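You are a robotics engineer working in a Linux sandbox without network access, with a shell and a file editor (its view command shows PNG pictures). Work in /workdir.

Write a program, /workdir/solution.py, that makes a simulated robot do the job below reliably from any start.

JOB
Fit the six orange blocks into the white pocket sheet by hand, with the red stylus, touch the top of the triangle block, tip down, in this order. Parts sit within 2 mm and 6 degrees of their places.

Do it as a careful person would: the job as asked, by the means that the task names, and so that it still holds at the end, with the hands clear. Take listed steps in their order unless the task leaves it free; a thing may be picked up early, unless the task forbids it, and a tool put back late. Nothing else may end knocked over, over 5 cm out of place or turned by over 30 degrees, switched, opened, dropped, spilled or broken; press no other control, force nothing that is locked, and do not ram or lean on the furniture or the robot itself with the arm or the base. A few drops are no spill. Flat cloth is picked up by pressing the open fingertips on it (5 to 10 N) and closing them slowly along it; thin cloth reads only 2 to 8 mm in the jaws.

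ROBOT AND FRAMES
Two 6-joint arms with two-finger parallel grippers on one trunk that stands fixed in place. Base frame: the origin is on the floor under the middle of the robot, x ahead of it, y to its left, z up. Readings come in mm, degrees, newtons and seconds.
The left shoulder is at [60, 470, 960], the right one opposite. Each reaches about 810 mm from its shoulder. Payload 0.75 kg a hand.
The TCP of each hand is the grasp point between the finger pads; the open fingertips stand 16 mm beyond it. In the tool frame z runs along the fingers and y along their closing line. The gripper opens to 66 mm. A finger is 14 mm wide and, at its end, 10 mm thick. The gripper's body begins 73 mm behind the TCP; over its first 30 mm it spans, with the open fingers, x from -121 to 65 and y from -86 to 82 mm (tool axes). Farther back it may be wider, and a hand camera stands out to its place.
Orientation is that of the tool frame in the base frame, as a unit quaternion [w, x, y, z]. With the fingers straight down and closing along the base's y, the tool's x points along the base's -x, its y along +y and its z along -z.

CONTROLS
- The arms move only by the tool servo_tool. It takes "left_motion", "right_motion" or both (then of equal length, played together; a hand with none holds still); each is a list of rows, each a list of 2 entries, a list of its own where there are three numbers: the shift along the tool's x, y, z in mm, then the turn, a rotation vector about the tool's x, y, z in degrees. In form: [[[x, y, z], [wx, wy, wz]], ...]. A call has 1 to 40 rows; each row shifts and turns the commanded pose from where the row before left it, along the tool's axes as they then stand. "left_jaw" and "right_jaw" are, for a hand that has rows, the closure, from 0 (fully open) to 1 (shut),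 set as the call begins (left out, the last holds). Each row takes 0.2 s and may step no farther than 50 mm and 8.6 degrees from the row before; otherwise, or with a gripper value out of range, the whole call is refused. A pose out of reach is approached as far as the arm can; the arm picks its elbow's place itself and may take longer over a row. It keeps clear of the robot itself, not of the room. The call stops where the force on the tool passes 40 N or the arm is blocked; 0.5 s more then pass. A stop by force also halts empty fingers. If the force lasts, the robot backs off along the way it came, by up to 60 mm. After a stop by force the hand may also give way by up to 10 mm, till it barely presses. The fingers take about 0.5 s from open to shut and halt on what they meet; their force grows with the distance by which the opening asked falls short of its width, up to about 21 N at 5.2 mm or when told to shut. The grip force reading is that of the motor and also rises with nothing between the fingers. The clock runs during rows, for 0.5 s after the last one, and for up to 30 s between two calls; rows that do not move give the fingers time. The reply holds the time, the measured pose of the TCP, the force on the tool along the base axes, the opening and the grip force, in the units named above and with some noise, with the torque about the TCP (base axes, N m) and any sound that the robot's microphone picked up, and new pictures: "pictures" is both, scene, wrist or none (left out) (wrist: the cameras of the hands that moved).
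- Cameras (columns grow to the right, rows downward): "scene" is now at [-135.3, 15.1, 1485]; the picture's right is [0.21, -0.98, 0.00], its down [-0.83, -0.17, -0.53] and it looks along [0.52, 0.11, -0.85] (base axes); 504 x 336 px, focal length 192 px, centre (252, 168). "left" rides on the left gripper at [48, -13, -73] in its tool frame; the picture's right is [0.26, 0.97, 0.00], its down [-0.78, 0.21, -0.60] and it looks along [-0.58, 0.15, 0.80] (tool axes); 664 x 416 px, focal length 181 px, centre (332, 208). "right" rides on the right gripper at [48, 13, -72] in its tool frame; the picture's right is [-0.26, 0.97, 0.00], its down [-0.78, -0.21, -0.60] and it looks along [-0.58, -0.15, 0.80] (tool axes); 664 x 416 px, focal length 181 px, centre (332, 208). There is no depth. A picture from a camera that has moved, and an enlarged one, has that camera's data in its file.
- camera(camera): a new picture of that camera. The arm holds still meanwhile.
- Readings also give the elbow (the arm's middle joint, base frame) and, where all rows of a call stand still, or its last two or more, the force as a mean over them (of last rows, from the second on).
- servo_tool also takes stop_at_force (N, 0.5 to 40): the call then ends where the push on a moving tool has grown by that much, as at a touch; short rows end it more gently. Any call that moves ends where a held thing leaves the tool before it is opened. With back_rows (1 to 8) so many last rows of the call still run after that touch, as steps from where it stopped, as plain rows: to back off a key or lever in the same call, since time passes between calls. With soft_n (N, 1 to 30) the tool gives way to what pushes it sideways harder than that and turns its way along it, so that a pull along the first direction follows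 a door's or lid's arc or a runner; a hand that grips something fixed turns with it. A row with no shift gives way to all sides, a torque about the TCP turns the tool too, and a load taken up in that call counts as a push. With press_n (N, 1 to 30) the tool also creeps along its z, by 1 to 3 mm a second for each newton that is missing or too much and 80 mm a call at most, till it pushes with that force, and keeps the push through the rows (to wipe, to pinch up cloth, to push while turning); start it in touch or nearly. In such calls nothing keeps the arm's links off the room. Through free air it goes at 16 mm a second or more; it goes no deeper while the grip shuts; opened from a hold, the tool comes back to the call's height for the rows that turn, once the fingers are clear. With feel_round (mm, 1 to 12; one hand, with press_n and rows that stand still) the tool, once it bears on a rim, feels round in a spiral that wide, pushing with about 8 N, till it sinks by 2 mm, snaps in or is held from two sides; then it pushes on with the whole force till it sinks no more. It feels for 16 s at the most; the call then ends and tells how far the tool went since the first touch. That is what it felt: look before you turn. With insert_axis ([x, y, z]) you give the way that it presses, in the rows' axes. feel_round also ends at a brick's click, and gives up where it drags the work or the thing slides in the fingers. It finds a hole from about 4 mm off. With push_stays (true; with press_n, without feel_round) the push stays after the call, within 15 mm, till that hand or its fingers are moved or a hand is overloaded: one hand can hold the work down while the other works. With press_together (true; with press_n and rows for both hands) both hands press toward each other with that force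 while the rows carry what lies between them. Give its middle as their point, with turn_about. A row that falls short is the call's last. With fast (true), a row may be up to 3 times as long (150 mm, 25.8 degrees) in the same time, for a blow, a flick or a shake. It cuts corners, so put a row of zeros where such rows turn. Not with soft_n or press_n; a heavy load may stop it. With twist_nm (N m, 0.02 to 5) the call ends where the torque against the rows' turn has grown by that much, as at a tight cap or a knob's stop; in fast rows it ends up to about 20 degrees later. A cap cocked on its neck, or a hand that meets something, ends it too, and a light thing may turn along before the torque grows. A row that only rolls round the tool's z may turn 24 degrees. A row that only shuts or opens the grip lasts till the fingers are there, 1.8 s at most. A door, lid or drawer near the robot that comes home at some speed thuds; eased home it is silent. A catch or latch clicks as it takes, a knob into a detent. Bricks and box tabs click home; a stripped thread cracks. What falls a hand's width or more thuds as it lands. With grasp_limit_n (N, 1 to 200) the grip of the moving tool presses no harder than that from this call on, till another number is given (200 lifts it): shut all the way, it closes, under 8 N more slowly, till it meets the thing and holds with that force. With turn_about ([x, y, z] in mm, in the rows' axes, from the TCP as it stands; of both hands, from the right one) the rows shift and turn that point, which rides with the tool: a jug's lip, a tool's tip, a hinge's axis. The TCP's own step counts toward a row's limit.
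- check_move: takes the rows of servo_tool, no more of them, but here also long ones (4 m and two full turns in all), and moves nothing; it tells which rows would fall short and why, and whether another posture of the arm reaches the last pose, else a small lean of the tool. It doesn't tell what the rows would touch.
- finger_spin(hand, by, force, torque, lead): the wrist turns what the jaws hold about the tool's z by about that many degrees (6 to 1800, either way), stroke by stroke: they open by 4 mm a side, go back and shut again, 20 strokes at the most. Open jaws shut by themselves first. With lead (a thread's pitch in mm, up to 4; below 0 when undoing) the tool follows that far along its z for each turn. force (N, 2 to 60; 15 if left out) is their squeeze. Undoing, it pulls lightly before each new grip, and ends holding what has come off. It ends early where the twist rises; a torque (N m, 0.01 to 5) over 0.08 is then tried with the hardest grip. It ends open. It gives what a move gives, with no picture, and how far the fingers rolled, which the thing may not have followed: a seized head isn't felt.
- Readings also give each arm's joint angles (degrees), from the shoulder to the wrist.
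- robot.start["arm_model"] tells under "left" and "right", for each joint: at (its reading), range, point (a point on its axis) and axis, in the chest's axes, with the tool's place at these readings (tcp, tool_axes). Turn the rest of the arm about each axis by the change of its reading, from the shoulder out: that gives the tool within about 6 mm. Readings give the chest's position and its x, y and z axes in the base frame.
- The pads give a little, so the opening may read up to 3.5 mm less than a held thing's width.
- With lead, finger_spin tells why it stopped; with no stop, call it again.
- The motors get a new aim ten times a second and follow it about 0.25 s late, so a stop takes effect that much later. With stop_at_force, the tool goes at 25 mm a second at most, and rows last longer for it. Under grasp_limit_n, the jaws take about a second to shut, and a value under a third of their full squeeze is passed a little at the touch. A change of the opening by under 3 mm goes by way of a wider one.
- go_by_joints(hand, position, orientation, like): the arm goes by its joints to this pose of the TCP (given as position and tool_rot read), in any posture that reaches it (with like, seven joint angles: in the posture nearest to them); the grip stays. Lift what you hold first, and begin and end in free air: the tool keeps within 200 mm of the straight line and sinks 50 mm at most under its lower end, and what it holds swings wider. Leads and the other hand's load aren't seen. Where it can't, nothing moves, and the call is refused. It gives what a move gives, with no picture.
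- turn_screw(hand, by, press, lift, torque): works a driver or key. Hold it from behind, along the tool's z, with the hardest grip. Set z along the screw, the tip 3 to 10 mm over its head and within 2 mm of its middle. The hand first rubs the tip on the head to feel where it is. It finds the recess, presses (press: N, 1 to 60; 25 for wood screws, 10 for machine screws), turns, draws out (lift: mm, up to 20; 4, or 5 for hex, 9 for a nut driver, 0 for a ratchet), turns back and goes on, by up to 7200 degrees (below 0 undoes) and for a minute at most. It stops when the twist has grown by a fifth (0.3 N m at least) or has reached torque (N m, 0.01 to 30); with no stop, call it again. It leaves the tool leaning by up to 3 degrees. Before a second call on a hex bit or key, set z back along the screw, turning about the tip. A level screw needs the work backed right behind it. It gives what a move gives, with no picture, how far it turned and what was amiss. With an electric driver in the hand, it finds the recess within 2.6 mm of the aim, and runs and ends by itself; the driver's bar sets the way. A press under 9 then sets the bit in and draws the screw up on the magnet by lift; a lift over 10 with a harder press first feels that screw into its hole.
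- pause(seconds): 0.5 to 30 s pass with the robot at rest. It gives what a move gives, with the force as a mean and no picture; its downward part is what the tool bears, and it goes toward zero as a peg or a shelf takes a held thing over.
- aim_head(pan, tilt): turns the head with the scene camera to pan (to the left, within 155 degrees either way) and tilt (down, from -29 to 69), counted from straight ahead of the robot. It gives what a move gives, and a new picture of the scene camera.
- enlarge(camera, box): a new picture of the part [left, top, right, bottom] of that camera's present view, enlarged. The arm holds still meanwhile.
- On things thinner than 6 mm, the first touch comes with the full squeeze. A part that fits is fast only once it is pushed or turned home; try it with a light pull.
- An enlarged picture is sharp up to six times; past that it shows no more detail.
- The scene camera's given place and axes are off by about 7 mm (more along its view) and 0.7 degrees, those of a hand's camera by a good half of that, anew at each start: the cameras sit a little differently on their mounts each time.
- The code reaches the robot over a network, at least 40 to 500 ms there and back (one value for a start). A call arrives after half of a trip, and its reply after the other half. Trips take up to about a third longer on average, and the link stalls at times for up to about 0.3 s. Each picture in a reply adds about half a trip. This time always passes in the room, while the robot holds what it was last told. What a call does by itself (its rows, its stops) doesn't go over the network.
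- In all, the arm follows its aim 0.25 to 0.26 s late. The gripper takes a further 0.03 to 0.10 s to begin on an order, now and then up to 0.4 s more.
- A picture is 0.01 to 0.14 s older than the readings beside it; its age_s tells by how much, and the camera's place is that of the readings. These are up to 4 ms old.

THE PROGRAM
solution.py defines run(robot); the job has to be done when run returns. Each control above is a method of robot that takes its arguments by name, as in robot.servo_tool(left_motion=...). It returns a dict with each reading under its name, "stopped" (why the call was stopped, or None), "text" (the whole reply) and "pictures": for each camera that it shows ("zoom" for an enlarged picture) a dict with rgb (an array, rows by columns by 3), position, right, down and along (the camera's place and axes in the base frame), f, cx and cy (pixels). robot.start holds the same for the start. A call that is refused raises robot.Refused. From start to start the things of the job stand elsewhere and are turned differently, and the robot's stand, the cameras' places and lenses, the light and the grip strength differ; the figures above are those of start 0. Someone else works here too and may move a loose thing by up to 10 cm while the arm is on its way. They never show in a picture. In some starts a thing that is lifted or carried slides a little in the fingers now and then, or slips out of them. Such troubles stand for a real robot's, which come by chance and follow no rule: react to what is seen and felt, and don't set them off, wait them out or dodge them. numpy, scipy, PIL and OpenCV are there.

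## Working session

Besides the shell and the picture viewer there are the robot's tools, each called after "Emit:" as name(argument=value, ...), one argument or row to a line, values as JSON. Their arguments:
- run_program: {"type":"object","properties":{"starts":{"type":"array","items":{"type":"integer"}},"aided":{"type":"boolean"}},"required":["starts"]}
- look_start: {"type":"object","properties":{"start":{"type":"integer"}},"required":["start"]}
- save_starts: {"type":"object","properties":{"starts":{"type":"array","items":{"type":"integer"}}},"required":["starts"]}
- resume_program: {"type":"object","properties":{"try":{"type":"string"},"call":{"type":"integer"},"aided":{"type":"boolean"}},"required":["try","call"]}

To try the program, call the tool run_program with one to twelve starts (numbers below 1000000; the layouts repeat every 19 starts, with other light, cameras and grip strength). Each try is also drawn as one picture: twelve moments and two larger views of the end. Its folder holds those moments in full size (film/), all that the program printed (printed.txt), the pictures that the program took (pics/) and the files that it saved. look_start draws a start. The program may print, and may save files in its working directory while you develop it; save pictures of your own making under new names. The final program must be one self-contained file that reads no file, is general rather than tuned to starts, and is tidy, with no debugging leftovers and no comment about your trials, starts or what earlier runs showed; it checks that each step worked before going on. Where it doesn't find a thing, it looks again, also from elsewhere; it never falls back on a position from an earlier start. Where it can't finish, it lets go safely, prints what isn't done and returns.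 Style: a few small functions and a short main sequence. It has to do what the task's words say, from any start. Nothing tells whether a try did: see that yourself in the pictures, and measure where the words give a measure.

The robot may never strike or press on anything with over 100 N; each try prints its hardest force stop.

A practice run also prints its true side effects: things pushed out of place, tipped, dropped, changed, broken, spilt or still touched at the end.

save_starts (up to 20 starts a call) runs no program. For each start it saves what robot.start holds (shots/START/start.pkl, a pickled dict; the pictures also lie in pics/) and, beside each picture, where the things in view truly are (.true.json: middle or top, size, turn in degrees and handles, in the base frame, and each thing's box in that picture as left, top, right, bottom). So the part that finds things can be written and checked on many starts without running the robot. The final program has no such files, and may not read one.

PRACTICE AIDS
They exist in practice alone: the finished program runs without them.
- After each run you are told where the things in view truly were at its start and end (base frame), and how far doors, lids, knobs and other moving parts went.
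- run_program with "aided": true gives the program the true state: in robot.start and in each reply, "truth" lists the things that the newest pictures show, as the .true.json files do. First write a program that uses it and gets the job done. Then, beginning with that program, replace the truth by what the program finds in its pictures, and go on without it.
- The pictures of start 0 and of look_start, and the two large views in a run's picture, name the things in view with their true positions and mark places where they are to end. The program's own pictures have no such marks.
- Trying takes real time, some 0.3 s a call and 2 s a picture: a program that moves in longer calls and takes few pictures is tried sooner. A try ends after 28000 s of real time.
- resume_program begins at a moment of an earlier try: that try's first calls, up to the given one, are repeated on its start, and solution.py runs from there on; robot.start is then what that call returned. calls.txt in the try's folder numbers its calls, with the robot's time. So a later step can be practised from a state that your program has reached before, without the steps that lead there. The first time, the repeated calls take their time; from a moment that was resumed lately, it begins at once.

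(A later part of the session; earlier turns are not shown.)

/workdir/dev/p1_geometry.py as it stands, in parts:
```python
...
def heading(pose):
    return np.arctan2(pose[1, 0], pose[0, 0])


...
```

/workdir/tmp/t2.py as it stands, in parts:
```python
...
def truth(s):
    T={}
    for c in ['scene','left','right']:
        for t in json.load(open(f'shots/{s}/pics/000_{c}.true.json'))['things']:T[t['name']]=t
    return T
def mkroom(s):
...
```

```bash
cd /workdir/dev; cat p1_geometry.py p2_vision.py
```

```text
"""Fit six blocks into the pocket sheet, then touch the triangle block with the stylus.

Lengths are in mm and angles in radians. A pose is a 4 x 4 matrix. Things are found by
fitting their outlines to the pictures; the sheet also serves to calibrate each arm.
"""
import itertools
from collections import namedtuple

import cv2
import numpy as np
from numpy.linalg import inv, norm
from scipy.ndimage import gaussian_filter1d, map_coordinates
from scipy.spatial.transform import Rotation

DEG = np.pi / 180


class Trouble(Exception):
    """A step did not work."""


# ---------------------------------------------------------------- geometry

def frame(shift=(0, 0, 0), turn=(0, 0, 0)):
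    pose = np.eye(4)
    pose[:3, :3] = cv2.Rodrigues(np.array(turn, float))[0]
    pose[:3, 3] = shift
    return pose


def flat(x, y, z, yaw=0.0):
    return frame((x, y, z), (0, 0, yaw))


def step(six):
    return frame(six[:3], six[3:])


def twist(pose):
    return np.r_[pose[:3, 3], Rotation.from_matrix(pose[:3, :3]).as_rotvec()]


def carry(pose, points):
    return np.asarray(points, float) @ pose[:3, :3].T + pose[:3, 3]


def raised(pose, height):
    return flat(0, 0, height) @ pose


def heading(pose):
    return np.arctan2(pose[1, 0], pose[0, 0])


def lean(pose):
    return np.arccos(min(1.0, pose[2, 2]))


def levelled(pose):
    return flat(*pose[:3, 3], heading(pose))


def spread(x, y, z, roll, pitch, yaw):
    """Covariance of a pose, from its deviations in mm and degrees."""
    return np.diag(np.square([x, y, z, roll * DEG, pitch * DEG, yaw * DEG]))


def arc(radius, count, first=0.0, last=None):
    angles = np.linspace(first, last or first + 2 * np.pi, count, endpoint=bool(last))
    return radius * np.c_[np.cos(angles), np.sin(angles)]


def rectangle(width, depth):
    return np.array([[-1, -1], [1, -1], [1, 1], [-1, 1]]) * [width / 2, depth / 2]


def at_height(outline, z):
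    return np.c_[outline, np.full(len(outline), float(z))]


def normals(outline):
    sides = np.roll(outline, -1, 0) - outline
    return sides[:, ::-1] * [1, -1] / norm(sides, axis=1)[:, None]


def grown(outline, by):
    after = normals(outline)
    before = np.roll(after, 1, 0)
    return outline + by * (after + before) / (1 + (after * before).sum(1))[:, None]


def outside(outline, points):
    """How far points lie outside a convex outline (below 0 inside)."""
    out = normals(outline)
    return (points[:, :2] @ out.T - (outline * out).sum(1)).max(1)


def along(starts, ends, pitch):
    """Evenly spaced points on segments, with the segments' directions."""
    lengths = norm(ends - starts, axis=1)
    counts = np.round(lengths / pitch).astype(int)
    index = np.repeat(np.arange(len(counts)), counts)
    share = (np.arange(len(index)) - (np.cumsum(counts) - counts)[index] + 0.5) / counts[index]
    sides = (ends - starts)[index]
    return starts[index] + share[:, None] * sides, sides / lengths[index, None]


def around(ring, pitch):
    return along(ring, np.roll(ring, -1, 0), pitch)


# ---------------------------------------------------------------- the things

# A block: its outline, its pocket in the sheet, its symmetry, and the lines to grip it along.
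Shape = namedtuple("Shape", "outline pocket folds grips")
SHAPES = {
    "square": Shape(rectangle(34, 34), flat(-70, -36, 0, -33 * DEG), 4, (0, 90)),
    "diamond": Shape(arc(1, 4) * [25, 15.5], flat(-70, 36, 0, 52 * DEG), 2, (58.2, 121.8)),
    "trapezoid": Shape(np.array([[-22, -12.5], [22, -12.5], [12, 12.5], [-12, 12.5]]),
                       flat(0, -36, 0, 28 * DEG), 1, (90,)),
    "semicircle": Shape(arc(22, 17, 0, np.pi) - [0, 9.5], flat(70, 36, 0, -38 * DEG), 1, (90,)),
    "pentagon": Shape(arc(21, 5, np.pi / 2), flat(70, -36, 0, 92 * DEG), 5, (18, 54, 90, 126, 162)),
    "triangle": Shape(arc(23.5, 3, np.pi / 2), flat(0, 36, 0, 24 * DEG), 3, (30, 90, 150)),
}
BLOCK_HEIGHT, BEVEL = 18.0, 0.6
SHEET, SHEET_WHITE, SHEET_HEIGHT = rectangle(220, 210), rectangle(211.8, 201.8), 12.0
MARKERS = [rectangle(25.8, 25.8) + corner for corner in rectangle(176, 168)]
POCKET_DEPTH, POCKET_PLAY, CHAMFER = 6.0, 0.5, 1.05
TRAY, TRAY_FLOOR, TRAY_RIM = rectangle(200, 150), 4.0, 9.0
STYLUS_RADIUS, STYLUS_LENGTH = 6.5, 100.0
STAND_RADIUS, STAND_FLOOR, STAND_HEIGHT = 24.0, 8.0, 45.0
USUAL_TABLE_HEIGHT = 750.0
FINGER_TIP = np.array([3.5, 0.0, 16.0])


def block_corners(name, sunk=0.0):
    """Corners of the part of a block that stands above the given height."""
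    outline = SHAPES[name].outline
    inner = grown(outline, -BEVEL)
    return np.vstack([at_height(inner, sunk), at_height(outline, sunk + BEVEL),
                      at_height(outline, BLOCK_HEIGHT - BEVEL), at_height(inner, BLOCK_HEIGHT)])


def finger_corners(gap, side):
    """Corners of a wedge-shaped finger, in the tool frame."""
    slices = [(16, (-1.5, 8.5), (0, 2.2)), (-39, (-22, 33), (5, 27)), (-69, (-16, 24), (5, 30))]
    return np.array([(x, side * (gap / 2 + y), z) for z, xs, ys in slices for x in xs for y in ys])


# ---------------------------------------------------------------- vision
# A model maps a thing's pose in the camera to points on its edges and the edges' directions.
# Edges run counter-clockwise round what is darker (or, for coloured things, round the colour).

def solid(corners, pitch=2.0):
    def model(seen):
        points = carry(seen, corners)
        hull = cv2.convexHull(np.float32(points[:, :2] / points[:, 2:] * 1000),
                              clockwise=True, returnPoints=False).ravel()
        return around(corners[hull], pitch)
    return model


def sheet_model(seen, pitch=2.5):
    """The markers, the frame, and the near rims of the pockets, which hide their walls."""
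    eye = inv(seen)[:3, 3]
    parts = [around(at_height(outline, 0), pitch) for outline in MARKERS + [SHEET_WHITE[::-1]]]
    for shape in SHAPES.values():
        wall = carry(shape.pocket, at_height(grown(shape.outline, POCKET_PLAY), 0))
        points, ways = around(wall, 1.6 * pitch)
        out = np.cross(ways, [0, 0, 1])
        slope = ((eye - points) * out).sum(1) / eye[2]
        points = points + CHAMFER * np.where(slope[:, None] > 1, out, [0, 0, -1])
        parts.append((points[slope > 0], ways[slope > 0]))
    return tuple(np.vstack(part) for part in zip(*parts))


def sheet_sketch(seen):
    """All dark outlines of the sheet, for a rough search."""
    pockets = [carry(shape.pocket, at_height(shape.outline, 0)) for shape in SHAPES.values()]
    parts = [around(ring, 3) for ring in pockets + [at_height(m, 0) for m in MARKERS]]
    parts.append(around(at_height(SHEET_WHITE[::-1], 0), 8))
    return tuple(np.vstack(part) for part in zip(*parts))


def tray_model(seen):
    return solid(np.vstack([at_height(TRAY, 0), at_height(TRAY, TRAY_RIM)]), 5)(seen)


def fingers_model(gap):
    """The outlines of the two fingertips, in a frame between the tips."""
    starts = np.array([[-15.8, 3, -30], [-5, 0, 0], [5, 2.2, 0]]) + [0, gap / 2, 0]
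    ends = np.array([[-5, 0, 0], [5, 0, 0], [10, 13, -25]]) + [0, gap / 2, 0]
    mirror = [1, -1, 1]
    edges = along(np.vstack([ends, starts * mirror]), np.vstack([starts, ends * mirror]), 1.2)
    return lambda seen: edges


class View:
    """A picture, as three maps: lightness, and the absence of orange and of red."""

    def __init__(self, picture):
        rgb = picture["rgb"].astype(np.float32)
        grey = rgb.mean(2)
        pale = (np.ptp(rgb, axis=2) < 0.3 * grey) & (grey > 60) & (rgb.max(2) < 250)
        white = np.median(rgb[pale], 0) if pale.sum() > 500 else np.ones(3, np.float32)
        red, green, blue = np.moveaxis(rgb * white.mean() / white, 2, 0)
        self.light = 130 * np.log(grey + 60)
        self.orange = -np.minimum(red - blue, 3 * np.minimum(green - blue, red - green)).clip(0)
        self.red = -(red - 1.9 * np.maximum(green, blue)).clip(0)
        self.hidden = np.zeros(grey.shape, np.uint8)
        self.size = np.array(grey.shape[::-1])
        self.lens = np.array([[picture["f"], 0, picture["cx"] - 0.5],
                              [0, picture["f"], picture["cy"] - 0.5], [0, 0, 1]])
        axes = np.c_[picture["right"], picture["down"], picture["along"]]
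        self.pose = frame(picture["position"], Rotation.from_matrix(axes).as_rotvec())

    def pixels(self, seen, points):
        rays = carry(seen, points) @ self.lens.T
        return rays[:, :2] / np.maximum(rays[:, 2:], 1.0)

    def on_plane(self, pixels, height):
        rays = np.c_[pixels, np.ones(len(pixels))] @ inv(self.lens).T @ self.pose[:3, :3].T
        eye = self.pose[:3, 3]
        return eye + rays * (height - eye[2]) / np.minimum(rays[:, 2:], -1e-3)

    def cover(self, seen, corners, margin):
        """A mask of the pixels that a convex solid covers."""
        mask = np.zeros_like(self.hidden)
        hull = cv2.convexHull(np.int32(self.pixels(seen, corners).clip(-9000, 9000)))
        cv2.fillConvexPoly(mask, hull, 1)
        cv2.polylines(mask, [hull], True, 1, int(2 * margin + 1))
        return mask

    def shows(self, pixels, hidden, border=3):
        inside = ((pixels > border) & (pixels < self.size - 1 - border)).all(1)
        column, row = np.round(pixels).clip(0, self.size - 1).astype(int).T
        return inside & (hidden[row, column] == 0)


def scan(view, image, model, guesses, span, cell):
    """Slide each guess about in its own plane; give (contrast, pose) of each, the best first."""
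    results = []
    for seen in guesses:
        points, ways = model(seen)
        eye = inv(seen)[:3, 3]
        out = np.cross(points - eye, ways)
        out *= 1.3 * cell / norm(out, axis=1)[:, None]
        probes = np.vstack([points + out, points - out])
        probes = (eye + (probes - eye) * eye[2] / (eye[2] - probes[:, 2:]))[:, :2] / cell
        low = np.floor(probes.min(0))
        column, row = np.round(probes - low).astype(int).T
        kernel = np.zeros((row.max() + 1, column.max() + 1), np.float32)
        np.add.at(kernel, (row, column), np.repeat([1, -1], len(points)) / len(points))
        cells = int(span / cell)
        grid = np.array([[cell, 0, (low[0] - cells) * cell], [0, cell, (low[1] - cells) * cell], [0, 0, 1]])
        plan = cv2.warpPerspective(image, view.lens @ seen[:3, [0, 1, 3]] @ grid,
                                   (kernel.shape[1] + 2 * cells, kernel.shape[0] + 2 * cells),
                                   flags=cv2.INTER_LINEAR | cv2.WARP_INVERSE_MAP)
        _, score, _, best = cv2.minMaxLoc(cv2.matchTemplate(plan, kernel, cv2.TM_CCORR))
        results.append((score, seen @ flat(*(np.array(best) - cells) * cell, 0)))
    return sorted(results, key=lambda result: -result[0])


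def relief(view, width):
    """Lightness relative to the surroundings, between -1 and 1, and 0 where hidden."""
    clear = np.float32(view.hidden == 0)
    near = cv2.GaussianBlur(view.light * clear, (0, 0), width)
    near /= cv2.GaussianBlur(clear, (0, 0), width) + 1e-3
    return np.tanh((view.light - near) / 25) * clear


def nearest_edges(image, pixels, across, reach):
    """Offset and strength of the steepest rise of the image along each line."""
    offsets = np.arange(-reach - 2, reach + 2.01, 0.5)
    lines = pixels[:, None] + offsets[:, None] * across[:, None]
    values = map_coordinates(image, [lines[..., 1], lines[..., 0]], order=1, mode="nearest")
    rise = 2 * gaussian_filter1d(values, 1.8, axis=1, order=1, mode="nearest")
    peak = rise[:, 4:-4].argmax(1) + 4
    before, top, after = (rise[np.arange(len(peak)), peak + k] for k in (-1, 0, 1))
    offset = offsets[peak] + 0.25 * (before - after) / np.minimum(before - 2 * top + after, -1e-6)
    return offset, np.where((top >= before) & (top >= after), top, 0)


# A fit: the pose in the camera, its covariance, and the share and number of edge points met.
Fit = namedtuple("Fit", "seen cov share count")


def fit(view, image, model, expected, cov, start=None, reach=5.0, hidden=None):
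    """Move a pose, expected with the given covariance, till the model meets the image's edges."""
    hidden = view.hidden if hidden is None else hidden
    seen = expected if start is None else start
    prior = inv(cov)
    for radius in np.geomspace(max(reach, 2.0), 2.0, 5):
        points, ways = model(seen)
        pixels = view.pixels(seen, points)
        keep = view.shows(pixels, hidden)
        if keep.sum() < 8:
            return Fit(expected, cov, 0.0, 0)
        points, pixels = points[keep], pixels[keep]
        across = (view.pixels(seen, points + 0.01 * ways[keep]) - pixels)[:, ::-1] * [-1, 1]
        across /= norm(across, axis=1)[:, None] + 1e-12
        offset, strength = nearest_edges(image, pixels, across, radius)
        goal, found = (pixels * across).sum(1) + offset, strength > 6
        for _ in range(3):
            miss = (view.pixels(seen, points) * across).sum(1) - goal
            x, y, z = carry(seen, points).T
            pull = np.c_[across, -(across[:, 0] * x + across[:, 1] * y) / z] @ seen[:3, :3]
            pull *= view.lens[0, 0] / z[:, None]
            slopes = np.c_[pull, np.cross(points, pull)]
            weighted = slopes.T * found / (1 + (3 * miss / radius) ** 2) ** 2
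            information = weighted @ slopes + prior
            change = weighted @ miss + prior @ twist(inv(expected) @ seen)
            seen = seen @ step(-np.linalg.solve(information, change))
    met = found & (abs(miss) < 0.9)
    return Fit(seen, inv(information), met.mean(), met.sum())
```

```bash
cd /workdir/dev; cat p3_arm.py p4_survey.py
```

```text
# ---------------------------------------------------------------- the arms
# Joints: shoulder turn, upper arm's lean, elbow's bend, forearm roll, wrist bend, wrist roll.

UPPER_ARM, FOREARM, HAND = 305.9, 300.0, 199.7
LOWEST_JOINTS = np.array([-120, -60, 22, -120, 14, -165]) * DEG
HIGHEST_JOINTS = np.array([120, 79, 160, 120, 104, 165]) * DEG
FULL_GAP = 66.0


def about_y(angle):
    return frame(turn=(0, angle, 0))


def tool_pose(joints):
    """The tool's pose from the shoulder."""
    turn, upper, elbow, roll, bend, spin = joints
    return (flat(0, 0, 0, turn) @ about_y(upper) @ frame((0, 0, UPPER_ARM), (0, elbow, 0))
            @ flat(0, 0, FOREARM, roll) @ about_y(bend) @ flat(0, 0, HAND, spin))


def joints_for(pose):
    """The joints for a pose from the shoulder; out of reach, the nearest with a bent elbow."""
    wrist = pose[:3, 3] - HAND * pose[:3, 2]
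    cosine = (wrist @ wrist - UPPER_ARM ** 2 - FOREARM ** 2) / (2 * UPPER_ARM * FOREARM)
    elbow = np.arccos(np.clip(cosine, -1, np.cos(12 * DEG)))
    turn = np.arctan2(wrist[1], wrist[0])
    upper = (np.arctan2(norm(wrist[:2]), wrist[2])
             - np.arctan2(FOREARM * np.sin(elbow), UPPER_ARM + FOREARM * np.cos(elbow)))
    rest = (flat(0, 0, 0, turn) @ about_y(upper + elbow)).T @ pose
    return np.array([turn, upper, elbow, np.arctan2(rest[1, 2], rest[0, 2]),
                     np.arccos(np.clip(rest[2, 2], -1, 1)), np.arctan2(rest[2, 1], -rest[2, 0])])


def between(first, last, share):
    """Joints on the straight way between two postures; the wrist roll keeps inside its range."""
    start, end = tool_pose(first), tool_pose(last)
    axis = start[:3, 2] + share * (end[:3, 2] - start[:3, 2])
    pose = frame(start[:3, 3] + share * (end[:3, 3] - start[:3, 3]))
    pose[:3, 2] = axis / norm(axis)
    return np.r_[joints_for(pose)[:5], first[5] + share * (last[5] - first[5])]


def pointing(tilt):
    """A tool that points down, tilted toward +x; its camera is on the -x side."""
    return about_y(np.pi - tilt)


class Arm:
    """An arm with its camera. Its readings are off, so their errors are tracked by a Kalman
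    filter: six joint offsets, the shoulder's shift, and six for the camera's mount."""

    def __init__(self, robot, side):
        self.robot, self.side = robot, side
        start = robot.start
        self.shoulder = np.add(start["chest position"], start["arm_model"][side]["point"][1])
        self.errors = np.zeros(15)
        self.cov = np.diag(np.r_[np.array([2, 1.5, 1.5, 4, 3, 4]) * DEG, [12] * 3, [4] * 3, [0.4 * DEG] * 3] ** 2)
        self.band = np.array([0.3, 0.6, 0.4, 0.1, 0.15, 0.3]) * DEG
        self.lead = np.zeros(6)
        self.note(start)
        self.mount = inv(frame(self.shoulder) @ tool_pose(self.joints)) @ View(start["pictures"][side]).pose
        self.load = np.zeros((0, 3))

    def note(self, reply):
        turn = Rotation.from_quat(np.roll(reply[self.side + "_tool_rot"], -1)).as_rotvec()
        self.joints = joints_for(frame(reply[self.side + "_position"] - self.shoulder, turn))
        self.gap = reply[self.side + "_finger_gap"]

    def tool(self, joints=None, errors=None):
        joints = self.joints if joints is None else joints
        errors = self.errors if errors is None else errors
        return frame(self.shoulder + errors[6:9]) @ tool_pose(joints + errors[:6])

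    def eye(self, errors=None):
        """The camera's pose in the tool frame."""
        return self.mount @ step((self.errors if errors is None else errors)[9:])

    def posture(self, pose):
        return joints_for(frame(-self.shoulder - self.errors[6:9]) @ pose) - self.errors[:6]

    def reaches(self, pose):
        joints = self.posture(pose)
        return (joints > LOWEST_JOINTS).all() and (joints < HIGHEST_JOINTS).all()

    def follow(self, commands, **options):
        """Send joint commands as rows; keep track of how far they lead the joints."""
        before = self.joints
        poses = [tool_pose(joints) for joints in [self.joints + self.lead, *commands]]
        steps = [twist(inv(a) @ b) for a, b in zip(poses, poses[1:])]
        rows = [[six[:3].tolist(), (six[3:] / DEG).tolist()] for six in steps]
        for first in range(0, len(rows), 40):
            reply = self.robot.servo_tool(**{self.side + "_motion": rows[first:first + 40]}, **options)
            self.note(reply)
            if reply["stopped"]:
                break
        self.overrun = commands[-1] - self.joints
        self.lead = self.overrun.clip(-self.band, self.band)
        travel = min(1.0, abs(self.joints - before).max() / (20 * DEG))
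        self.cov[:9, :9] += (0.05 + travel) * np.diag(np.r_[[0.15 * DEG] * 6, [0.4] * 3] ** 2)
        return reply

    def route(self, goal, pace):
        """Commands for the way to a pose; each joint is led by the dead band of its friction."""
        first, last = self.joints, self.posture(goal)
        fine = [tool_pose(between(first, last, share)) for share in np.linspace(0, 1, 11)]
        sizes = [twist(inv(a) @ b) for a, b in zip(fine, fine[1:])]
        count = int(10 * max(max(norm(s[:3]) / pace, norm(s[3:]) / (6 * DEG)) for s in sizes)) + 1
        way = np.array([between(first, last, share) for share in np.linspace(0, 1, count + 1)])
        return way[1:] + self.band * (np.diff(way, axis=0) * count / (0.1 * DEG)).clip(-1, 1)

    def move(self, goal, pace=30.0):
        reply = self.follow(self.route(goal, pace))
        if reply["stopped"]:
            raise Trouble(f"the {self.side} arm was stopped: {reply['stopped']}")

    def miss(self, goal):
        """How far the fingertips are from their place: sideways (with the turn), and in height."""
        tips = FINGER_TIP + at_height(rectangle(36, 36), 0)
        off = carry(self.tool(), tips) - carry(goal, tips)
        return norm(off[:, :2], axis=1).max(), abs(off[:, 2].mean())

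    def settle(self, goal, within, tries=6):
        for _ in range(tries):
            sideways, height = self.miss(goal)
            log("   settle %.2f %.2f" % (sideways, height), (self.posture(goal) - self.joints) / DEG)  #D
            if sideways < within and height < within + 0.5:
                break
            self.move(goal, 10.0)

    def grip(self, gap):
        closure = float(np.clip(1 - gap / FULL_GAP, 0, 1))
        self.follow([self.joints + self.lead] * 4, **{self.side + "_jaw": closure})

    def feel_friction(self):
        """Measure each joint's dead band by rocking all joints to and fro."""
        middle, overruns = self.joints, []
        for sign in (1, -1, 1, -1, 1):
            centre = middle + sign * np.array([1, 1, -1, 1, 1, 1]) * 1.5 * DEG
            self.follow(np.linspace(self.joints + self.lead, centre, 5)[1:])
            overruns.append(self.overrun)
            self.lead = self.overrun
        self.band = abs(np.diff(overruns, axis=0)).mean(0).clip(0, 2.4 * DEG) / 2
        self.lead = np.sign(np.array([1, 1, -1, 1, 1, 1])) * self.band
        log(self.side, "band", self.band / DEG, "overruns", np.array(overruns) / DEG)  #D

    def look(self, points=None):
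        """A picture from the hand, enlarged round the given points, with the fingers masked."""
        if points is None:
            picture = self.robot.camera(camera=self.side)["pictures"][self.side]
        else:
            picture = enlarged(self.robot, self.side, self.tool() @ self.eye(), points)
        view = View(picture)
        self.joints = joints_for(frame(-self.shoulder) @ view.pose @ inv(self.mount))
        view.pose = self.tool() @ self.eye()
        for side in (-1, 1):
            view.hidden |= view.cover(inv(self.eye()), finger_corners(self.gap, side), view.lens[0, 0] / 60)
        return view

    def calibrate(self, view, model, seen_with, start, reach, enough):
        """Fit a thing whose pose in the camera depends on the errors, and learn them from it."""
        expected = seen_with(self.errors)
        slopes = np.transpose([twist(inv(expected) @ seen_with(self.errors + 1e-4 * unit)) * 1e4
                               for unit in np.eye(15)])
        cov = slopes @ self.cov @ slopes.T + spread(0.02, 0.02, 0.02, 0.01, 0.01, 0.01)
        result = fit(view, view.light, model, expected, cov, start, reach)
        before = self.tool()  #D
        if result.share >= enough:
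            gain = self.cov @ slopes.T @ inv(cov)
            self.errors += gain @ twist(inv(expected) @ result.seen)
            self.cov -= gain @ (cov - result.cov) @ gain.T
            view.pose = self.tool() @ self.eye()
        log("  calib %s share %.2f n %d" % (self.side, result.share, result.count), self.tool()[:3, 3] - before[:3, 3], twist(self.tool() @ inv(before))[3:] / DEG)  #D
        draw(view, model, result.seen, "cal")  #D
        return result.share >= enough


def enlarged(robot, camera, pose, points):
    """A picture enlarged round the given points, for a camera with this pose."""
    whole = robot.start["pictures"][camera]
    size = np.array(whole["rgb"].shape[1::-1])
    seen = carry(inv(pose), points)
    pixels = seen[:, :2] / np.maximum(seen[:, 2:], 5) * whole["f"] + [whole["cx"], whole["cy"]]
    low, high = pixels.min(0).clip(0, size), pixels.max(0).clip(0, size)
    half = size / 2 * np.clip(((high - low) / size).max(), 1 / 6, 1)
    centre = np.clip((low + high) / 2, half, size - half)
    box = np.round(np.r_[centre - half, centre + half]).astype(int).tolist()
    return robot.enlarge(camera=camera, box=box)["pictures"]["zoom"]


def ball(centre, radius):
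    return centre + radius * np.vstack([np.eye(3), -np.eye(3)])


# ---------------------------------------------------------------- the room

def presence(image):
    """A colour map flattened to 0 (without the colour) and -1 (with it)."""
    return (image / 50 + 0.4).clip(-1, 0)


def blobs(view, image, height):
    """Middles and radii of the coloured patches, on a plane at the given height."""
    count, labels = cv2.connectedComponents(np.uint8(image < -35))
    for label in range(1, count):
        pixels = np.argwhere(labels == label)[:, ::-1]
        if len(pixels) >= 6:
            points = view.on_plane(pixels, height)
            middle = (points.min(0) + points.max(0)) / 2
            yield middle, norm(points - middle, axis=1).max()


def match_block(view, name, guesses, span, cov):
    """The best fit of a block's outline near the guessed poses, with its pose in the room."""
    model = solid(block_corners(name))
    seen = [inv(view.pose) @ guess for guess in guesses]
    pixel = norm(seen[0][:3, 3]) / view.lens[0, 0]
    rough = scan(view, presence(view.orange), model, seen, span, 1.2)[:3]
    fits = [fit(view, view.orange, model, pose, cov, reach=3 / pixel) for _, pose in rough]
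    best = max(fits, key=lambda result: result.share)
    return best.share, view.pose @ best.seen


class Room:
    """Where things are, as the head camera sees them."""

    def __init__(self, robot, arms):
        self.robot, self.arms = robot, arms
        self.sheet = self.tray = self.stylus = self.case = None
        self.loose, self.seated = {}, set()
        self.aim(0, 55)

    def aim(self, pan, tilt):
        """Turn the head. The camera's error is kept, since it lies in the mount."""
        self.robot.aim_head(pan=pan, tilt=tilt)

    def look(self, points=None):
        if points is None:
            view = View(self.robot.camera(camera="scene")["pictures"]["scene"])
            self.eye = view.pose
        else:
            view = View(enlarged(self.robot, "scene", self.eye @ self.mount, points))
        view.pose = view.pose @ self.mount
        return view

    mount = np.eye(4)

    @property
    def table(self):
        return self.sheet[2, 3] - SHEET_HEIGHT

    def support(self, point):
        """The height of what a block would stand on at this point."""
        for pose, outline, height in ((self.sheet, SHEET, SHEET_HEIGHT), (self.tray, TRAY, TRAY_FLOOR)):
            if pose is not None and outside(outline, carry(inv(pose), [point]))[0] < 0:
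                return self.table + height
        return self.table

    def pocket(self, name):
        """The pose of a block that sits in its pocket."""
        return raised(self.sheet @ SHAPES[name].pocket, -POCKET_DEPTH)

    def within_reach(self, point):
        return point[0] > 100 and min(norm((point - arm.shoulder)[:2]) for arm in self.arms) < 760

    def sheet_near(self, guess, margin):
        view = self.look(carry(guess, at_height(grown(SHEET, margin), 0)))
        seen = inv(view.pose) @ guess
        guesses = [seen @ flat(0, 0, 0, yaw * DEG) for yaw in range(-4, 5, 2)]
        start = scan(view, relief(view, 12), sheet_sketch, guesses, 20, 1.5)[0][1]
        return view, fit(view, view.light, sheet_model, start, spread(30, 30, 30, 3, 3, 5), reach=6)

    def sheet_guesses(self, whole):
        if self.sheet is not None:
            yield self.sheet
        height = USUAL_TABLE_HEIGHT + SHEET_HEIGHT if self.sheet is None else self.sheet[2, 3]
        guesses = [inv(whole.pose) @ flat(420, 0, height, yaw * DEG) for yaw in range(0, 360, 6)]
        for _, seen in scan(whole, relief(whole, 4), sheet_sketch, guesses, 450, 3.5)[:4]:
            yield whole.pose @ seen

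    def find_sheet(self, whole):
        """Find the sheet; the first time, its being level corrects the camera's axes."""
        for guess in self.sheet_guesses(whole):
            view, result = self.sheet_near(guess, 25)
            log("sheet share %.2f" % result.share)  #D
            if result.share > 0.6:
                break
        else:
            raise Trouble("the pocket sheet is not in view")
        if self.sheet is None:
            error = np.cross((view.pose @ result.seen)[:3, 2], [0, 0, 1])
            self.mount = frame(turn=view.pose[:3, :3].T @ error)
            view.pose, whole.pose = view.pose @ self.mount, whole.pose @ self.mount
            self.case = self.sheet = levelled(view.pose @ result.seen)
        found = view.pose @ result.seen
        if norm(carry(found, at_height(SHEET, 0))[:, :2] - carry(self.sheet, at_height(SHEET, 0))[:, :2], axis=1).max() > 4:
            self.sheet = flat(*found[:2, 3], self.sheet[2, 3], heading(found))
        view.pose = self.sheet @ inv(result.seen)
        return view

    def find_tray(self, whole):
        guesses = [inv(whole.pose) @ flat(420, 0, self.table, yaw * DEG) for yaw in range(0, 180, 4)]
        contrast, seen = scan(whole, relief(whole, 4), tray_model, guesses, 400, 3.5)[0]
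        result = fit(whole, whole.light, tray_model, seen, spread(5, 5, 0.01, 0.01, 0.01, 3), reach=2)
        self.tray = whole.pose @ result.seen if contrast > 0.95 else None

    def sits(self, view, name):
        """Whether this block is seen to sit flat in its pocket."""
        model = solid(block_corners(name, POCKET_DEPTH))
        expected = inv(view.pose) @ self.pocket(name)
        result = fit(view, view.orange, model, expected, spread(0.6, 0.6, 2, 4, 4, 2), reach=5)
        top = block_corners(name)[-len(SHAPES[name].outline):]
        off = abs(carry(inv(expected) @ result.seen, top) - top).max(0)
        if result.share > 0.3: log("  sits? %s share %.2f" % (name, result.share), off)  #D
        return result.share > 0.7 and off.max() < 2.0

    def close_views(self, spots):
        """Pair each spot with an enlarged picture that shows it."""
        views = []
        for middle, radius in spots:
            points = ball(middle, radius + 12)
            shown = [v for v in views if v.shows(v.pixels(inv(v.pose), points), v.hidden).all()]
            if not shown:
                near = [ball(m, r + 15) for m, r in spots if norm(m - middle) < 150]
                views.append(self.look(np.vstack(near)))
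            yield (shown or views[-1:])[0], middle, radius

    def find_blocks(self, whole):
        wanted = [name for name in SHAPES if name not in self.seated]
        spots = [(middle, radius) for middle, radius in blobs(whole, whole.orange, self.table + 12)
                 if self.within_reach(middle) and 8 < radius < 110 and not
                 any(norm(middle - self.pocket(name)[:3, 3]) + radius < 50 for name in self.seated)]
        matches = []
        for (view, middle, radius), name in itertools.product(self.close_views(spots), wanted):
            guesses = [flat(*middle[:2], self.support(middle), yaw * DEG)
                       for yaw in range(0, 360 // SHAPES[name].folds, 8)]
            matches.append((*match_block(view, name, guesses, max(8, radius - 15),
                                         spread(5, 5, 1.5, 3, 3, 10)), name))
        self.loose = {}
        for share, pose, name in sorted(matches, key=lambda match: -match[0]):
            taken = [*self.loose.values(), *map(self.pocket, self.seated)]
            if share > 0.55 and name not in self.loose and all(norm((pose - other)[:2, 3]) > 18 for other in taken):
                self.loose[name] = levelled(pose)
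                log("  %s %.2f" % (name, share), pose[:3, 3], "yaw %.1f lean %.1f" % (heading(pose) / DEG, lean(pose) / DEG), "next", max([m[0] for m in matches if m[2] != name and norm((m[1] - pose)[:2, 3]) < 18], default=0).__round__(2))  #D

    def find_stylus(self, whole):
        middle_height = self.table + (STAND_HEIGHT + STAND_FLOOR + STYLUS_LENGTH) / 2
        spots = [(middle, max(radius, 45)) for middle, radius in blobs(whole, whole.red, middle_height)
                 if self.within_reach(middle) and radius > 12]
        matches = [match_stylus(view, flat(*middle[:2], self.table + STAND_FLOOR), radius)
                   for view, middle, radius in self.close_views(spots)]
        share, pose = max(matches, key=lambda match: match[0], default=(0, None))
        self.stylus = levelled(pose) if share > 0.6 else None
        log("  stylus", [round(m[0], 2) for m in matches], None if pose is None else pose[:3, 3])  #D

    def survey(self):
        whole = self.look()
        sheet_view = self.find_sheet(whole)
        self.seated = {name for name in SHAPES if self.sits(sheet_view, name)}
        self.find_tray(whole)
        self.find_blocks(whole)
        self.find_stylus(whole)
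        log("survey: sheet", self.sheet[:3, 3], heading(self.sheet) / DEG, "seated", sorted(self.seated), "loose", sorted(self.loose))  #D


def stylus_corners(first):
    """Corners of the red part of the stylus, from the given distance above its tip."""
    ring = arc(STYLUS_RADIUS, 24)
    return np.vstack([at_height(ring, first), at_height(ring, STYLUS_LENGTH - 1),
                      at_height(grown(ring, -1), STYLUS_LENGTH)])


def match_stylus(view, guess, span):
    """The best fit of the standing stylus near a guessed pose, with its pose in the room."""
    model = solid(stylus_corners(STAND_HEIGHT - STAND_FLOOR))
    seen = scan(view, presence(view.red), model, [inv(view.pose) @ guess], span, 1.2)[0][1]
    pixel = norm(seen[:3, 3]) / view.lens[0, 0]
    result = fit(view, view.red, model, seen, spread(5, 5, 1, 1, 1, 0.01), reach=3 / pixel)
    draw(view, model, result.seen, "sty")  #D
    return result.share, view.pose @ result.seen
```

```bash
cd /workdir/dev; cat p5_plan.py harness.py build.sh replay.py; cat ../tmp/t2.py
```

```text
# ---------------------------------------------------------------- planning

def lattice(xs, ys, zs, pitch=13):
    axes = [np.linspace(a, b, int((b - a) / pitch) + 2) for a, b in (xs, ys, zs)]
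    return np.stack(np.meshgrid(*axes), -1).reshape(-1, 3)


# The gripper's rail, camera, bracket and wrist, as points in the tool frame.
BODY = np.vstack([lattice((-40, 45), (-88, 88), (-103, -73)), lattice((35, 65), (-27, 27), (-86, -60)),
                  lattice((-121, -45), (-26, 26), (-120, -73)), lattice((-35, 35), (-35, 35), (-200, -115), 16)])
# The case behind the sheet and the gear beside it, in the sheet's frame: outline and height.
KEEP_OUT = [(rectangle(700, 500) + [-20, 407], 95.0), (rectangle(700, 400) + [-20, 420], 125.0),
            (rectangle(400, 400) + [520, 370], 40.0)]
GRIP_HEIGHT = POCKET_DEPTH + 1.5

# A grasp: the tool's pose in the thing's frame, the thing's width in the jaws, and a cost.
Grasp = namedtuple("Grasp", "arm pose width cost")
# A transfer: take the block with this grasp and opening, and leave it at this pose.
Transfer = namedtuple("Transfer", "cost name grasp opening target")


def finger_points(gap):
    backs = np.array([0, 4, 8, 13, 19, 26, 34, 44, 55, 70, 85])
    return np.array([(x, side * (gap / 2 + y), 16 - back) for back in backs for side in (-1, 1)
                     for x in np.linspace(-3.5 - 0.36 * min(back, 55), 10.5 + 0.42 * min(back, 55), 4)
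                     for y in (0, 4 + 0.43 * min(back, 55))])


def obstacles(room, without=()):
    """Everything to keep clear of, as outlines in the room with the height of their top."""
    things = [(room.sheet, SHEET, room.table + SHEET_HEIGHT), (np.eye(4), rectangle(9e3, 9e3), room.table)]
    things += [(room.case, outline, room.table + height) for outline, height in KEEP_OUT]
    if room.tray is not None:
        things.append((room.tray, TRAY, room.table + TRAY_RIM))
    if room.stylus is not None:
        things += [(room.stylus, arc(STAND_RADIUS + 1, 12), room.table + STAND_FLOOR),
                   (room.stylus, arc(13, 12), room.table + STAND_HEIGHT)]
        if "stylus" not in without:
            things.append((room.stylus, arc(STYLUS_RADIUS + 3, 12), room.stylus[2, 3] + STYLUS_LENGTH))
    blocks = {**room.loose, **{name: room.pocket(name) for name in room.seated}}
    things += [(pose, SHAPES[name].outline, pose[2, 3] + BLOCK_HEIGHT)
               for name, pose in blocks.items() if name not in without]
    return [(carry(pose, at_height(outline, 0))[:, :2], top) for pose, outline, top in things]


def room_for(points, things, headroom):
    """The least sideways distance to the things, from points that are not above them."""
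    least = 99.0
    for outline, top in things:
        low = points[points[:, 2] < top + headroom]
        if len(low):
            least = min(least, outside(outline, low).min())
    return least


def clearance(tool, gap, things):
    return min(room_for(carry(tool, finger_points(gap)), things, 0.7),
               room_for(carry(tool, BODY), things, 8) - 6)


def pose_cost(arm, tool, gap, things):
    """How awkward a tool pose is; infinite where it is out of reach or not clear."""
    if not (arm.reaches(tool) and arm.reaches(raised(tool, 25))):
        return np.inf
    room = clearance(tool, gap, things)
    if room < 0.5:
        return np.inf
    joints = arm.posture(tool) / DEG
    return max(0, 5 - room) + max(0, 35 - joints[2]) / 8 + max(0, 28 - joints[4]) / 8 + abs(joints[5]) / 200


def block_grasps(name, arms):
    """Grasps along the block's grip lines, and (less good) across its longest span."""
    shape, grasps = SHAPES[name], []
    lines = [(angle, 0) for angle in shape.grips] + [(0, 8)] * (shape.folds <= 2)
    for (angle, cost), flip in itertools.product(lines, (-90, 90)):
        turn = flat(0, 0, 0, (angle + flip) * DEG)
        x, y, _ = carry(inv(turn), at_height(shape.outline, 0)).T
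        contacts = x[y > y.max() - 0.1], x[y < y.min() + 0.1]
        middle = (max(map(min, contacts)) + min(map(max, contacts))) / 2
        for arm, tilt, higher in itertools.product(arms, (0, 8, 16, 24, 32, -8), (0, 5.5)):
            tips = frame((middle, (y.max() + y.min()) / 2, GRIP_HEIGHT + higher + 7 * abs(np.sin(tilt * DEG))))
            pose = turn @ tips @ pointing(tilt * DEG) @ frame(-FINGER_TIP)
            grasps.append(Grasp(arm, pose, np.ptp(y), cost + higher + (tilt / 16) ** 2))
    return grasps


def takings(grasps, pose, things):
    """The ways to take a thing that lies at this pose: (cost, grasp, opening), the best first."""
    ways = []
    for grasp in grasps:
        cost, opening = min((pose_cost(grasp.arm, pose @ grasp.pose, grasp.width + spare, things) + extra,
                             grasp.width + spare) for spare, extra in ((14, 0), (7, 2)))
        if cost < np.inf:
            ways.append((cost + grasp.cost, grasp, opening))
    return sorted(ways, key=lambda way: way[0])


def best_place(grasp, poses, things):
    """The best of these poses to let go of the thing at, with its cost."""
    return min(((pose_cost(grasp.arm, pose @ grasp.pose, grasp.width + 10, things), pose) for pose in poses),
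               key=lambda place: place[0], default=(np.inf, None))


def pocket_poses(room, name):
    folds = SHAPES[name].folds
    return [room.pocket(name) @ flat(0, 0, 0, 2 * np.pi * fold / folds) for fold in range(folds)]


def free_spots(room, name):
    """Places on the tray and on the sheet's margins where a block can wait."""
    spots = list(carry(room.sheet, [(x, -76, 0) for x in (-35, 0, 35)] + [(x, 78, 0) for x in (-35, 35)]))
    if room.tray is not None:
        spots += list(carry(room.tray, lattice((-62, 62), (-37, 37), (TRAY_FLOOR, TRAY_FLOOR), 40)[::2]))
    things = obstacles(room, [name])
    return [spot for spot in spots if room_for(spot[None], things, -8) > 36]


def relay(room, name, firsts, seconds, things):
    """The best transfer to a spot from where a second grasp can bring the block to its pocket."""
    spots = [flat(*spot, yaw * DEG) for spot in free_spots(room, name) for yaw in range(0, 360, 20)]
    onward = [min((cost + pose_cost(grasp.arm, spot @ grasp.pose, grasp.width + 14, things)
                   for cost, grasp in seconds[:3]), default=np.inf) for spot in spots]
    options = [Transfer(cost + rest + 4 + pose_cost(grasp.arm, spot @ grasp.pose, grasp.width + 10, things)
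                        + norm((spot - room.pocket(name))[:2, 3]) / 500, name, grasp, opening, spot)
               for cost, grasp, opening in firsts[:4] for spot, rest in zip(spots, onward) if rest < np.inf]
    return min(options, key=lambda option: option.cost, default=None)


def plan_block(room, name):
    """The cheapest way to bring a block to its pocket, or a stage nearer to it."""
    things = obstacles(room, [name])
    grasps = block_grasps(name, room.arms)
    places = {id(grasp): best_place(grasp, pocket_poses(room, name), things) for grasp in grasps}
    firsts = takings(grasps, room.loose[name], things)
    options = [Transfer(cost + grasp.cost + places[id(grasp)][0], name, grasp, opening, places[id(grasp)][1])
               for cost, grasp, opening in firsts]
    seconds = sorted(((2 * grasp.cost + places[id(grasp)][0], grasp) for grasp in grasps), key=lambda way: way[0])
    if firsts and min(option.cost for option in options) > firsts[0][0] + seconds[0][0] + 4:
        options.append(relay(room, name, firsts, seconds, things))
    return min((option for option in options if option and option.cost < np.inf),
               key=lambda option: option.cost, default=None)
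# development only: logging, recording and drawing
import pickle as _pk, time as _time, os as _os
np.set_printoptions(precision=2, suppress=True, linewidth=200)
_calls = []
DRAW = False
def log(*a): print("[%d]" % len(_calls), *a)
def draw(view, model, seen, tag):
    if not DRAW: return
    im = np.uint8(np.clip(np.exp(view.light / 130) - 60, 0, 255))
    im = np.dstack([im, im, np.uint8(np.clip(im - view.orange * .5 - view.red, 0, 255))])
    im[view.hidden > 0, 0] = np.maximum(im[view.hidden > 0, 0], 90)
    im = cv2.resize(im, None, fx=2, fy=2, interpolation=cv2.INTER_CUBIC)
    for u in view.pixels(seen, model(seen)[0]).clip(-999, 9999): cv2.circle(im, tuple(np.int32((u * 2 + .5) * 8)), 10, (0, 255, 0), -1, cv2.LINE_AA, 3)
    cv2.imwrite("/workdir/tmp/draw/%03d_%s.png" % (len(_calls), tag), im)
class _Recorder:
    def __init__(s, robot): s._r = robot; s.start = robot.start; s.Refused = robot.Refused; s.truth = None
    def __getattr__(s, name):
        def call(**k):
            r = getattr(s._r, name)(**k)
            if r.get("truth"): s.truth = r["truth"]
            rec = dict(r); rec["pictures"] = {c: {**p, "rgb": cv2.imencode(".png", p["rgb"])[1]} for c, p in r.get("pictures", {}).items()}
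            _calls.append((name, k, rec))
            if r.get("stopped"): log("STOPPED", r["stopped"])
            return r
        return call
_run = run
def run(robot):
    t = _time.time()
    try: _run(_Recorder(robot))
    finally:
        print("real time %.0f s, calls %d, pictures %d" % (_time.time() - t, len(_calls), sum(len(c[2]["pictures"]) for c in _calls)))
        if not getattr(robot, "replay", False) is True: _pk.dump((robot.start, _calls), open("calls.pkl", "wb"))
#!/bin/bash
cd /workdir/dev
if [ "$1" = final ]; then cat p[1-6]_*.py | grep -v '#D$' > ../solution.py
else cat p[1-6]_*.py $1 harness.py > ../solution.py; fi
python3 -m py_compile ../solution.py && wc -l ../solution.py
import sys,pickle,cv2,os,glob,shutil
sys.path.insert(0,'/workdir');import solution as S
run=glob.glob('/workdir/runs/%s*'%sys.argv[1])[0]
start,calls=pickle.load(open(run+'/calls.pkl','rb'))
class R:
    replay=True;Refused=type('Refused',(Exception,),{})
    def __init__(s):s.start=start;s.i=0
    def __getattr__(s,name):
        def call(**k):
            if s.i>=len(calls) or calls[s.i][0]!=name: print('replay diverges at',s.i,name);os._exit(0)
            r=dict(calls[s.i][2]);s.i+=1
            r['pictures']={c:{**p,'rgb':cv2.imdecode(p['rgb'],1)} for c,p in r['pictures'].items()};return r
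        return call
shutil.rmtree('/workdir/tmp/draw',True);os.makedirs('/workdir/tmp/draw');S.DRAW=True
S.run(R())
import pickle,time,json,sys
exec(''.join(open(f'dev/{n}.py').read() for n in('p1_geometry','p2_vision','p3_arm','p4_survey','p5_plan')))
np.set_printoptions(precision=1,suppress=True,linewidth=200)
def truth(s):
    T={}
    for c in ['scene','left','right']:
        for t in json.load(open(f'shots/{s}/pics/000_{c}.true.json'))['things']:T[t['name']]=t
    return T
def mkroom(s):
    class Rb:
        start=pickle.load(open(f'shots/{s}/start.pkl','rb'))
        def aim_head(s,**k):return dict(pictures=dict(scene=s.start['pictures']['scene']))
    T=truth(s);rb=Rb();arms=[Arm(rb,h) for h in('left','right')];room=Room(rb,arms)
    room.case=room.sheet=flat(*T['pocket sheet']['centre'][:2],762,-np.pi/2)
    t=T.get('block tray',dict(centre=[307,-82],yaw=-88));room.tray=flat(*t['centre'][:2],750,t['yaw']*DEG)
    room.stylus=flat(*T.get('red stylus',T.get('stylus stand'))['centre'][:2],758)
    room.loose={n:flat(*T[n+' block']['centre'][:2],T[n+' block']['foot_top_z'][0],T[n+' block']['yaw']*DEG) for n in SHAPES}
    return room
if __name__=='__main__':
  for s in map(int,sys.argv[1:]):
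    room=mkroom(s);t0=time.time();out=[]
    for it in range(14):
        P=[p for p in (plan_block(room,n) for n in room.loose) if p]
        if not P:break
        p=min(P,key=lambda p:p.cost);direct=norm((p.target-room.pocket(p.name))[:3,3])<1
        out.append('%s:%s%d%s(%.0f)'%(p.name[:3],p.grasp.arm.side[0],round(np.arccos(-p.grasp.pose[2,2])/DEG),'' if direct else '>relay',p.cost))
        if direct:room.seated.add(p.name);del room.loose[p.name]
        else:room.loose[p.name]=p.target
    print(s,' '.join(out),'LEFT' if room.loose else '',*room.loose,'%.0fs'%(time.time()-t0),flush=True)
```

```bash
kill -- -$(cat /tmp/bash_jobs.1000/8701e6b1fa5f/pid); cd /workdir; cat > tmp/t3.py <<'E'
import sys; sys.path.insert(0,'tmp')
from t2 import *
for s in range(19):
    T=truth(s); r=mkroom(s)
    print(s,'sheet',r.sheet[:2,3],'sty',r.stylus[:2,3],'tray',r.tray[:2,3],round(heading(r.tray)/DEG),' '.join('%s(%.0f,%.0f,%.0f)'%(n[:3],*p[:3,3]) for n,p in r.loose.items()))
print(r.arms[0].shoulder, r.arms[1].shoulder)
import json
print(json.dumps(truth(0))[:3000])
E
python3 tmp/t3.py
```

```text
0 sheet [455. 195.] sty [547.  34.] tray [418. -46.] -97 squ(512,-98,750) dia(384,-42,754) tra(466,-209,750) sem(393,22,754) pen(463,13,754) tri(382,-107,754)
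1 sheet [455. 195.] sty [581. -42.] tray [448. -44.] -96 squ(482,-48,754) dia(322,22,750) tra(428,-208,750) sem(421,24,754) pen(491,16,754) tri(347,-161,750)
2 sheet [455.  95.] sty [559. -64.] tray [ 436. -140.] -91 squ(471,-141,754) dia(401,-140,754) tra(446,-207,754) sem(324,-94,750) pen(473,-77,754) tri(331,-167,750)
3 sheet [405. 145.] sty [503. -24.] tray [ 383. -110.] -91 squ(418,-111,754) dia(348,-110,754) tra(369,-229,750) sem(343,-61,754) pen(422,-47,754) tri(274,-245,750)
4 sheet [355.  95.] sty [ 466. -119.] tray [ 330. -145.] -90 squ(428,-189,750) dia(295,-145,754) tra(365,-209,754) sem(228,-117,750) pen(371,-103,754) tri(333,-313,750)
5 sheet [455. 145.] sty [575. -42.] tray [411. -93.] -94 squ(446,-95,754) dia(376,-91,754) tra(562,-142,750) sem(364,-11,754) pen(452,-32,754) tri(515,-235,750)
6 sheet [455. 145.] sty [579. -82.] tray [435. -93.] -91 squ(451,-95,754) dia(338,-69,750) tra(528,-239,750) sem(403,-28,754) pen(473,-30,754) tri(405,-157,754)
7 sheet [405. 195.] sty [524. -29.] tray [380. -45.] -90 squ(415,-45,754) dia(345,-45,754) tra(403,-213,750) sem(346,19,754) pen(417,19,754) tri(273,-14,750)
8 sheet [305. 245.] sty [426.   5.] tray [286.  12.] -86 squ(321,15,754) dia(252,10,754) tra(397,-153,750) sem(249,74,754) pen(319,78,754) tri(250,-174,750)
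9 sheet [455. 145.] sty [558. -52.] tray [430. -95.] -90 squ(465,-95,754) dia(340,-113,750) tra(584,-141,750) sem(398,-45,754) pen(467,-31,754) tri(359,-254,750)
10 sheet [355. 145.] sty [478. -82.] tray [307. -82.] -88 squ(343,-83,754) dia(253,-137,754) tra(432,-195,750) sem(272,-22,754) pen(342,-19,754) tri(266,-272,750)
11 sheet [455. 145.] sty [569. -49.] tray [430. -95.] -90 squ(465,-95,754) dia(395,-95,754) tra(542,-256,750) sem(329,-20,750) pen(467,-31,754) tri(431,-276,750)
12 sheet [455. 195.] sty [562.  12.] tray [430. -45.] -90 squ(465,-45,754) dia(333,-26,750) tra(463,-165,750) sem(412,12,754) pen(467,19,754) tri(325,-140,750)
13 sheet [355. 145.] sty [484. -68.] tray [330. -95.] -90 squ(365,-95,754) dia(295,-95,754) tra(444,-219,750) sem(240,-15,750) pen(355,-38,754) tri(247,-206,750)
14 sheet [455.  45.] sty [ 563. -204.] tray [ 430. -195.] -90 squ(465,-195,754) dia(334,-185,750) tra(547,-306,750) sem(332,-100,750) pen(436,-129,754) tri(409,-221,754)
15 sheet [455. 195.] sty [569. -27.] tray [446. -36.] -91 squ(481,-37,754) dia(320,-74,750) tra(577,-183,750) sem(413,28,754) pen(484,27,754) tri(407,-123,754)
16 sheet [355. 195.] sty [474. -47.] tray [335. -33.] -91 squ(370,-104,754) dia(300,-33,754) tra(468,-187,750) sem(222,-24,750) pen(322,39,754) tri(257,-147,750)
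17 sheet [505. 145.] sty [598. -77.] tray [480. -95.] -90 squ(515,-95,754) dia(466,-99,754) tra(624,-142,750) sem(380,-83,750) pen(517,-31,754) tri(496,-256,750)
18 sheet [505.  95.] sty [ 622. -125.] tray [ 480. -145.] -90 squ(519,-177,754) dia(445,-145,754) tra(614,-250,750) sem(446,-81,754) pen(517,-81,754) tri(439,-285,750)
[ 60.  470.  960.1] [  60.  -470.   960.1]
{"square block": {"name": "square block", "centre": [512.0, -98.0, 759.0], "size": [34.0, 34.0, 18.0], "yaw": -34.0, "tilt": 0, "foot_top_z": [750.0, 768.0], "box": [343, 200, 361, 216]}, "triangle block": {"name": "triangle block", "centre": [382.0, -107.0, 763.0], "size": [41.0, 35.0, 18.0], "yaw": -105.0, "tilt": 0, "foot_top_z": [754.0, 772.0], "box": [328, 153, 347, 171]}, "semicircle block": {"name": "semicircle block", "centre": [393.0, 22.0, 763.0], "size": [44.0, 22.0, 18.0], "yaw": -85.0, "tilt": 0, "foot_top_z": [754.0, 772.0], "box": [386, 144, 410, 160]}, "pentagon block": {"name": "pentagon block", "centre": [463.0, 13.0, 763.0], "size": [40.0, 38.0, 18.0], "yaw": -102.0, "tilt": 0, "foot_top_z": [754.0, 772.0], "box": [386, 174, 405, 192]}, "diamond block": {"name": "diamond block", "centre": [384.0, -42.0, 763.0], "size": [50.0, 31.0, 18.0], "yaw": -13.0, "tilt": 0, "foot_top_z": [754.0, 772.0], "box": [360, 144, 375, 169]}, "trapezoid block": {"name": "trapezoid block", "centre": [466.0, -209.0, 759.0], "size": [44.0, 25.0, 18.0], "yaw": 134.0, "tilt": 0, "foot_top_z": [750.0, 768.0], "box": [298, 194, 314, 210]}, "red stylus": {"name": "red stylus", "centre": [547.0, 34.0, 808.0], "size": [13.0, 13.0, 100.0], "yaw": -83.0, "tilt": 0, "foot_top_z": [758.0, 858.0], "box": [406, 216, 421, 239]}, "pocket sheet": {"name": "pocket sheet", "centre": [455.0, 195.0, 756.0], "size": [220.0, 210.0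, 12.0], "yaw": -90.0, "tilt": 0, "foot_top_z": [750.0, 762.0], "box": [428, 91, 569, 159]}, "carrying handle": {"name": "carrying handle", "centre": [619.0, 165.0, 789.0], "handles": [[618.0, 165.0, 777.0]], "moves": "turns", "axis": [0.0, 1.0, 0.0], "pivot": [620.0, 165.0, 823.0], "now": -0.0, "shut_open": [0.0, 90.0]}, "stylus stand": {"name": "stylus stand", "centre": [547.0, 34.0, 772.0], "size": [48.0, 48.0, 45.0], "yaw": -83.0, "tilt": 0, "foot_top_z": [750.0, 795.0], "box": [394, 199, 414, 222]}, "block tray": {"name": "block tray", "centre": [418.0, -46.0, 754.0], "size": [200.0, 150.0, 9.0], "yaw": -97.0, "tilt": 0, "foot_top_z": [750.0, 759.0], "box": [318, 130, 418, 201]}, "left latch lever": {"name": "left latch lever", "centre": [621.0, 325.0, 822.0], "handles": [[617.0, 325.0, 807.0]], "moves": "turns", "axis": [0.0, 1.0, 0.0], "pivot": [621.0, 325.0, 840.0], "now": -0.0, "shut_open": [0.0, 110.0], "box": [539, 228, 559, 236]}, "left latch loop": {"name": "left latch loop", "centre": [621.0, 325.0, 809.0], "moves": "turns", "axis": [0.0, 1.0, 0.0], "pivot": [621.0, 325.0, 829.0], "now": 0.0, "shut_open": [0.0, 170.0]}, "right latch lever": {"name": "right latch lever", "centre": [621.0, 5.0, 822.0], "handles": [[617.0, 5.0, 807.0]], "moves": "turns", "axis": [0.0, 1.0, 0.0], "pivot": [621.0, 5.0, 840.0], "now": -0.0, "shut_open": [0.0, 110.0], "box": [395, 241, 406, 256]}, "right latch loop": {"name": "right latch loop", "centre": [621.0, 5.0, 809.0], "moves": "turns", "axis": [0.0, 1.0, 0.0], "pivot": [621.0, 5.0, 829.0], "now": 0.
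```

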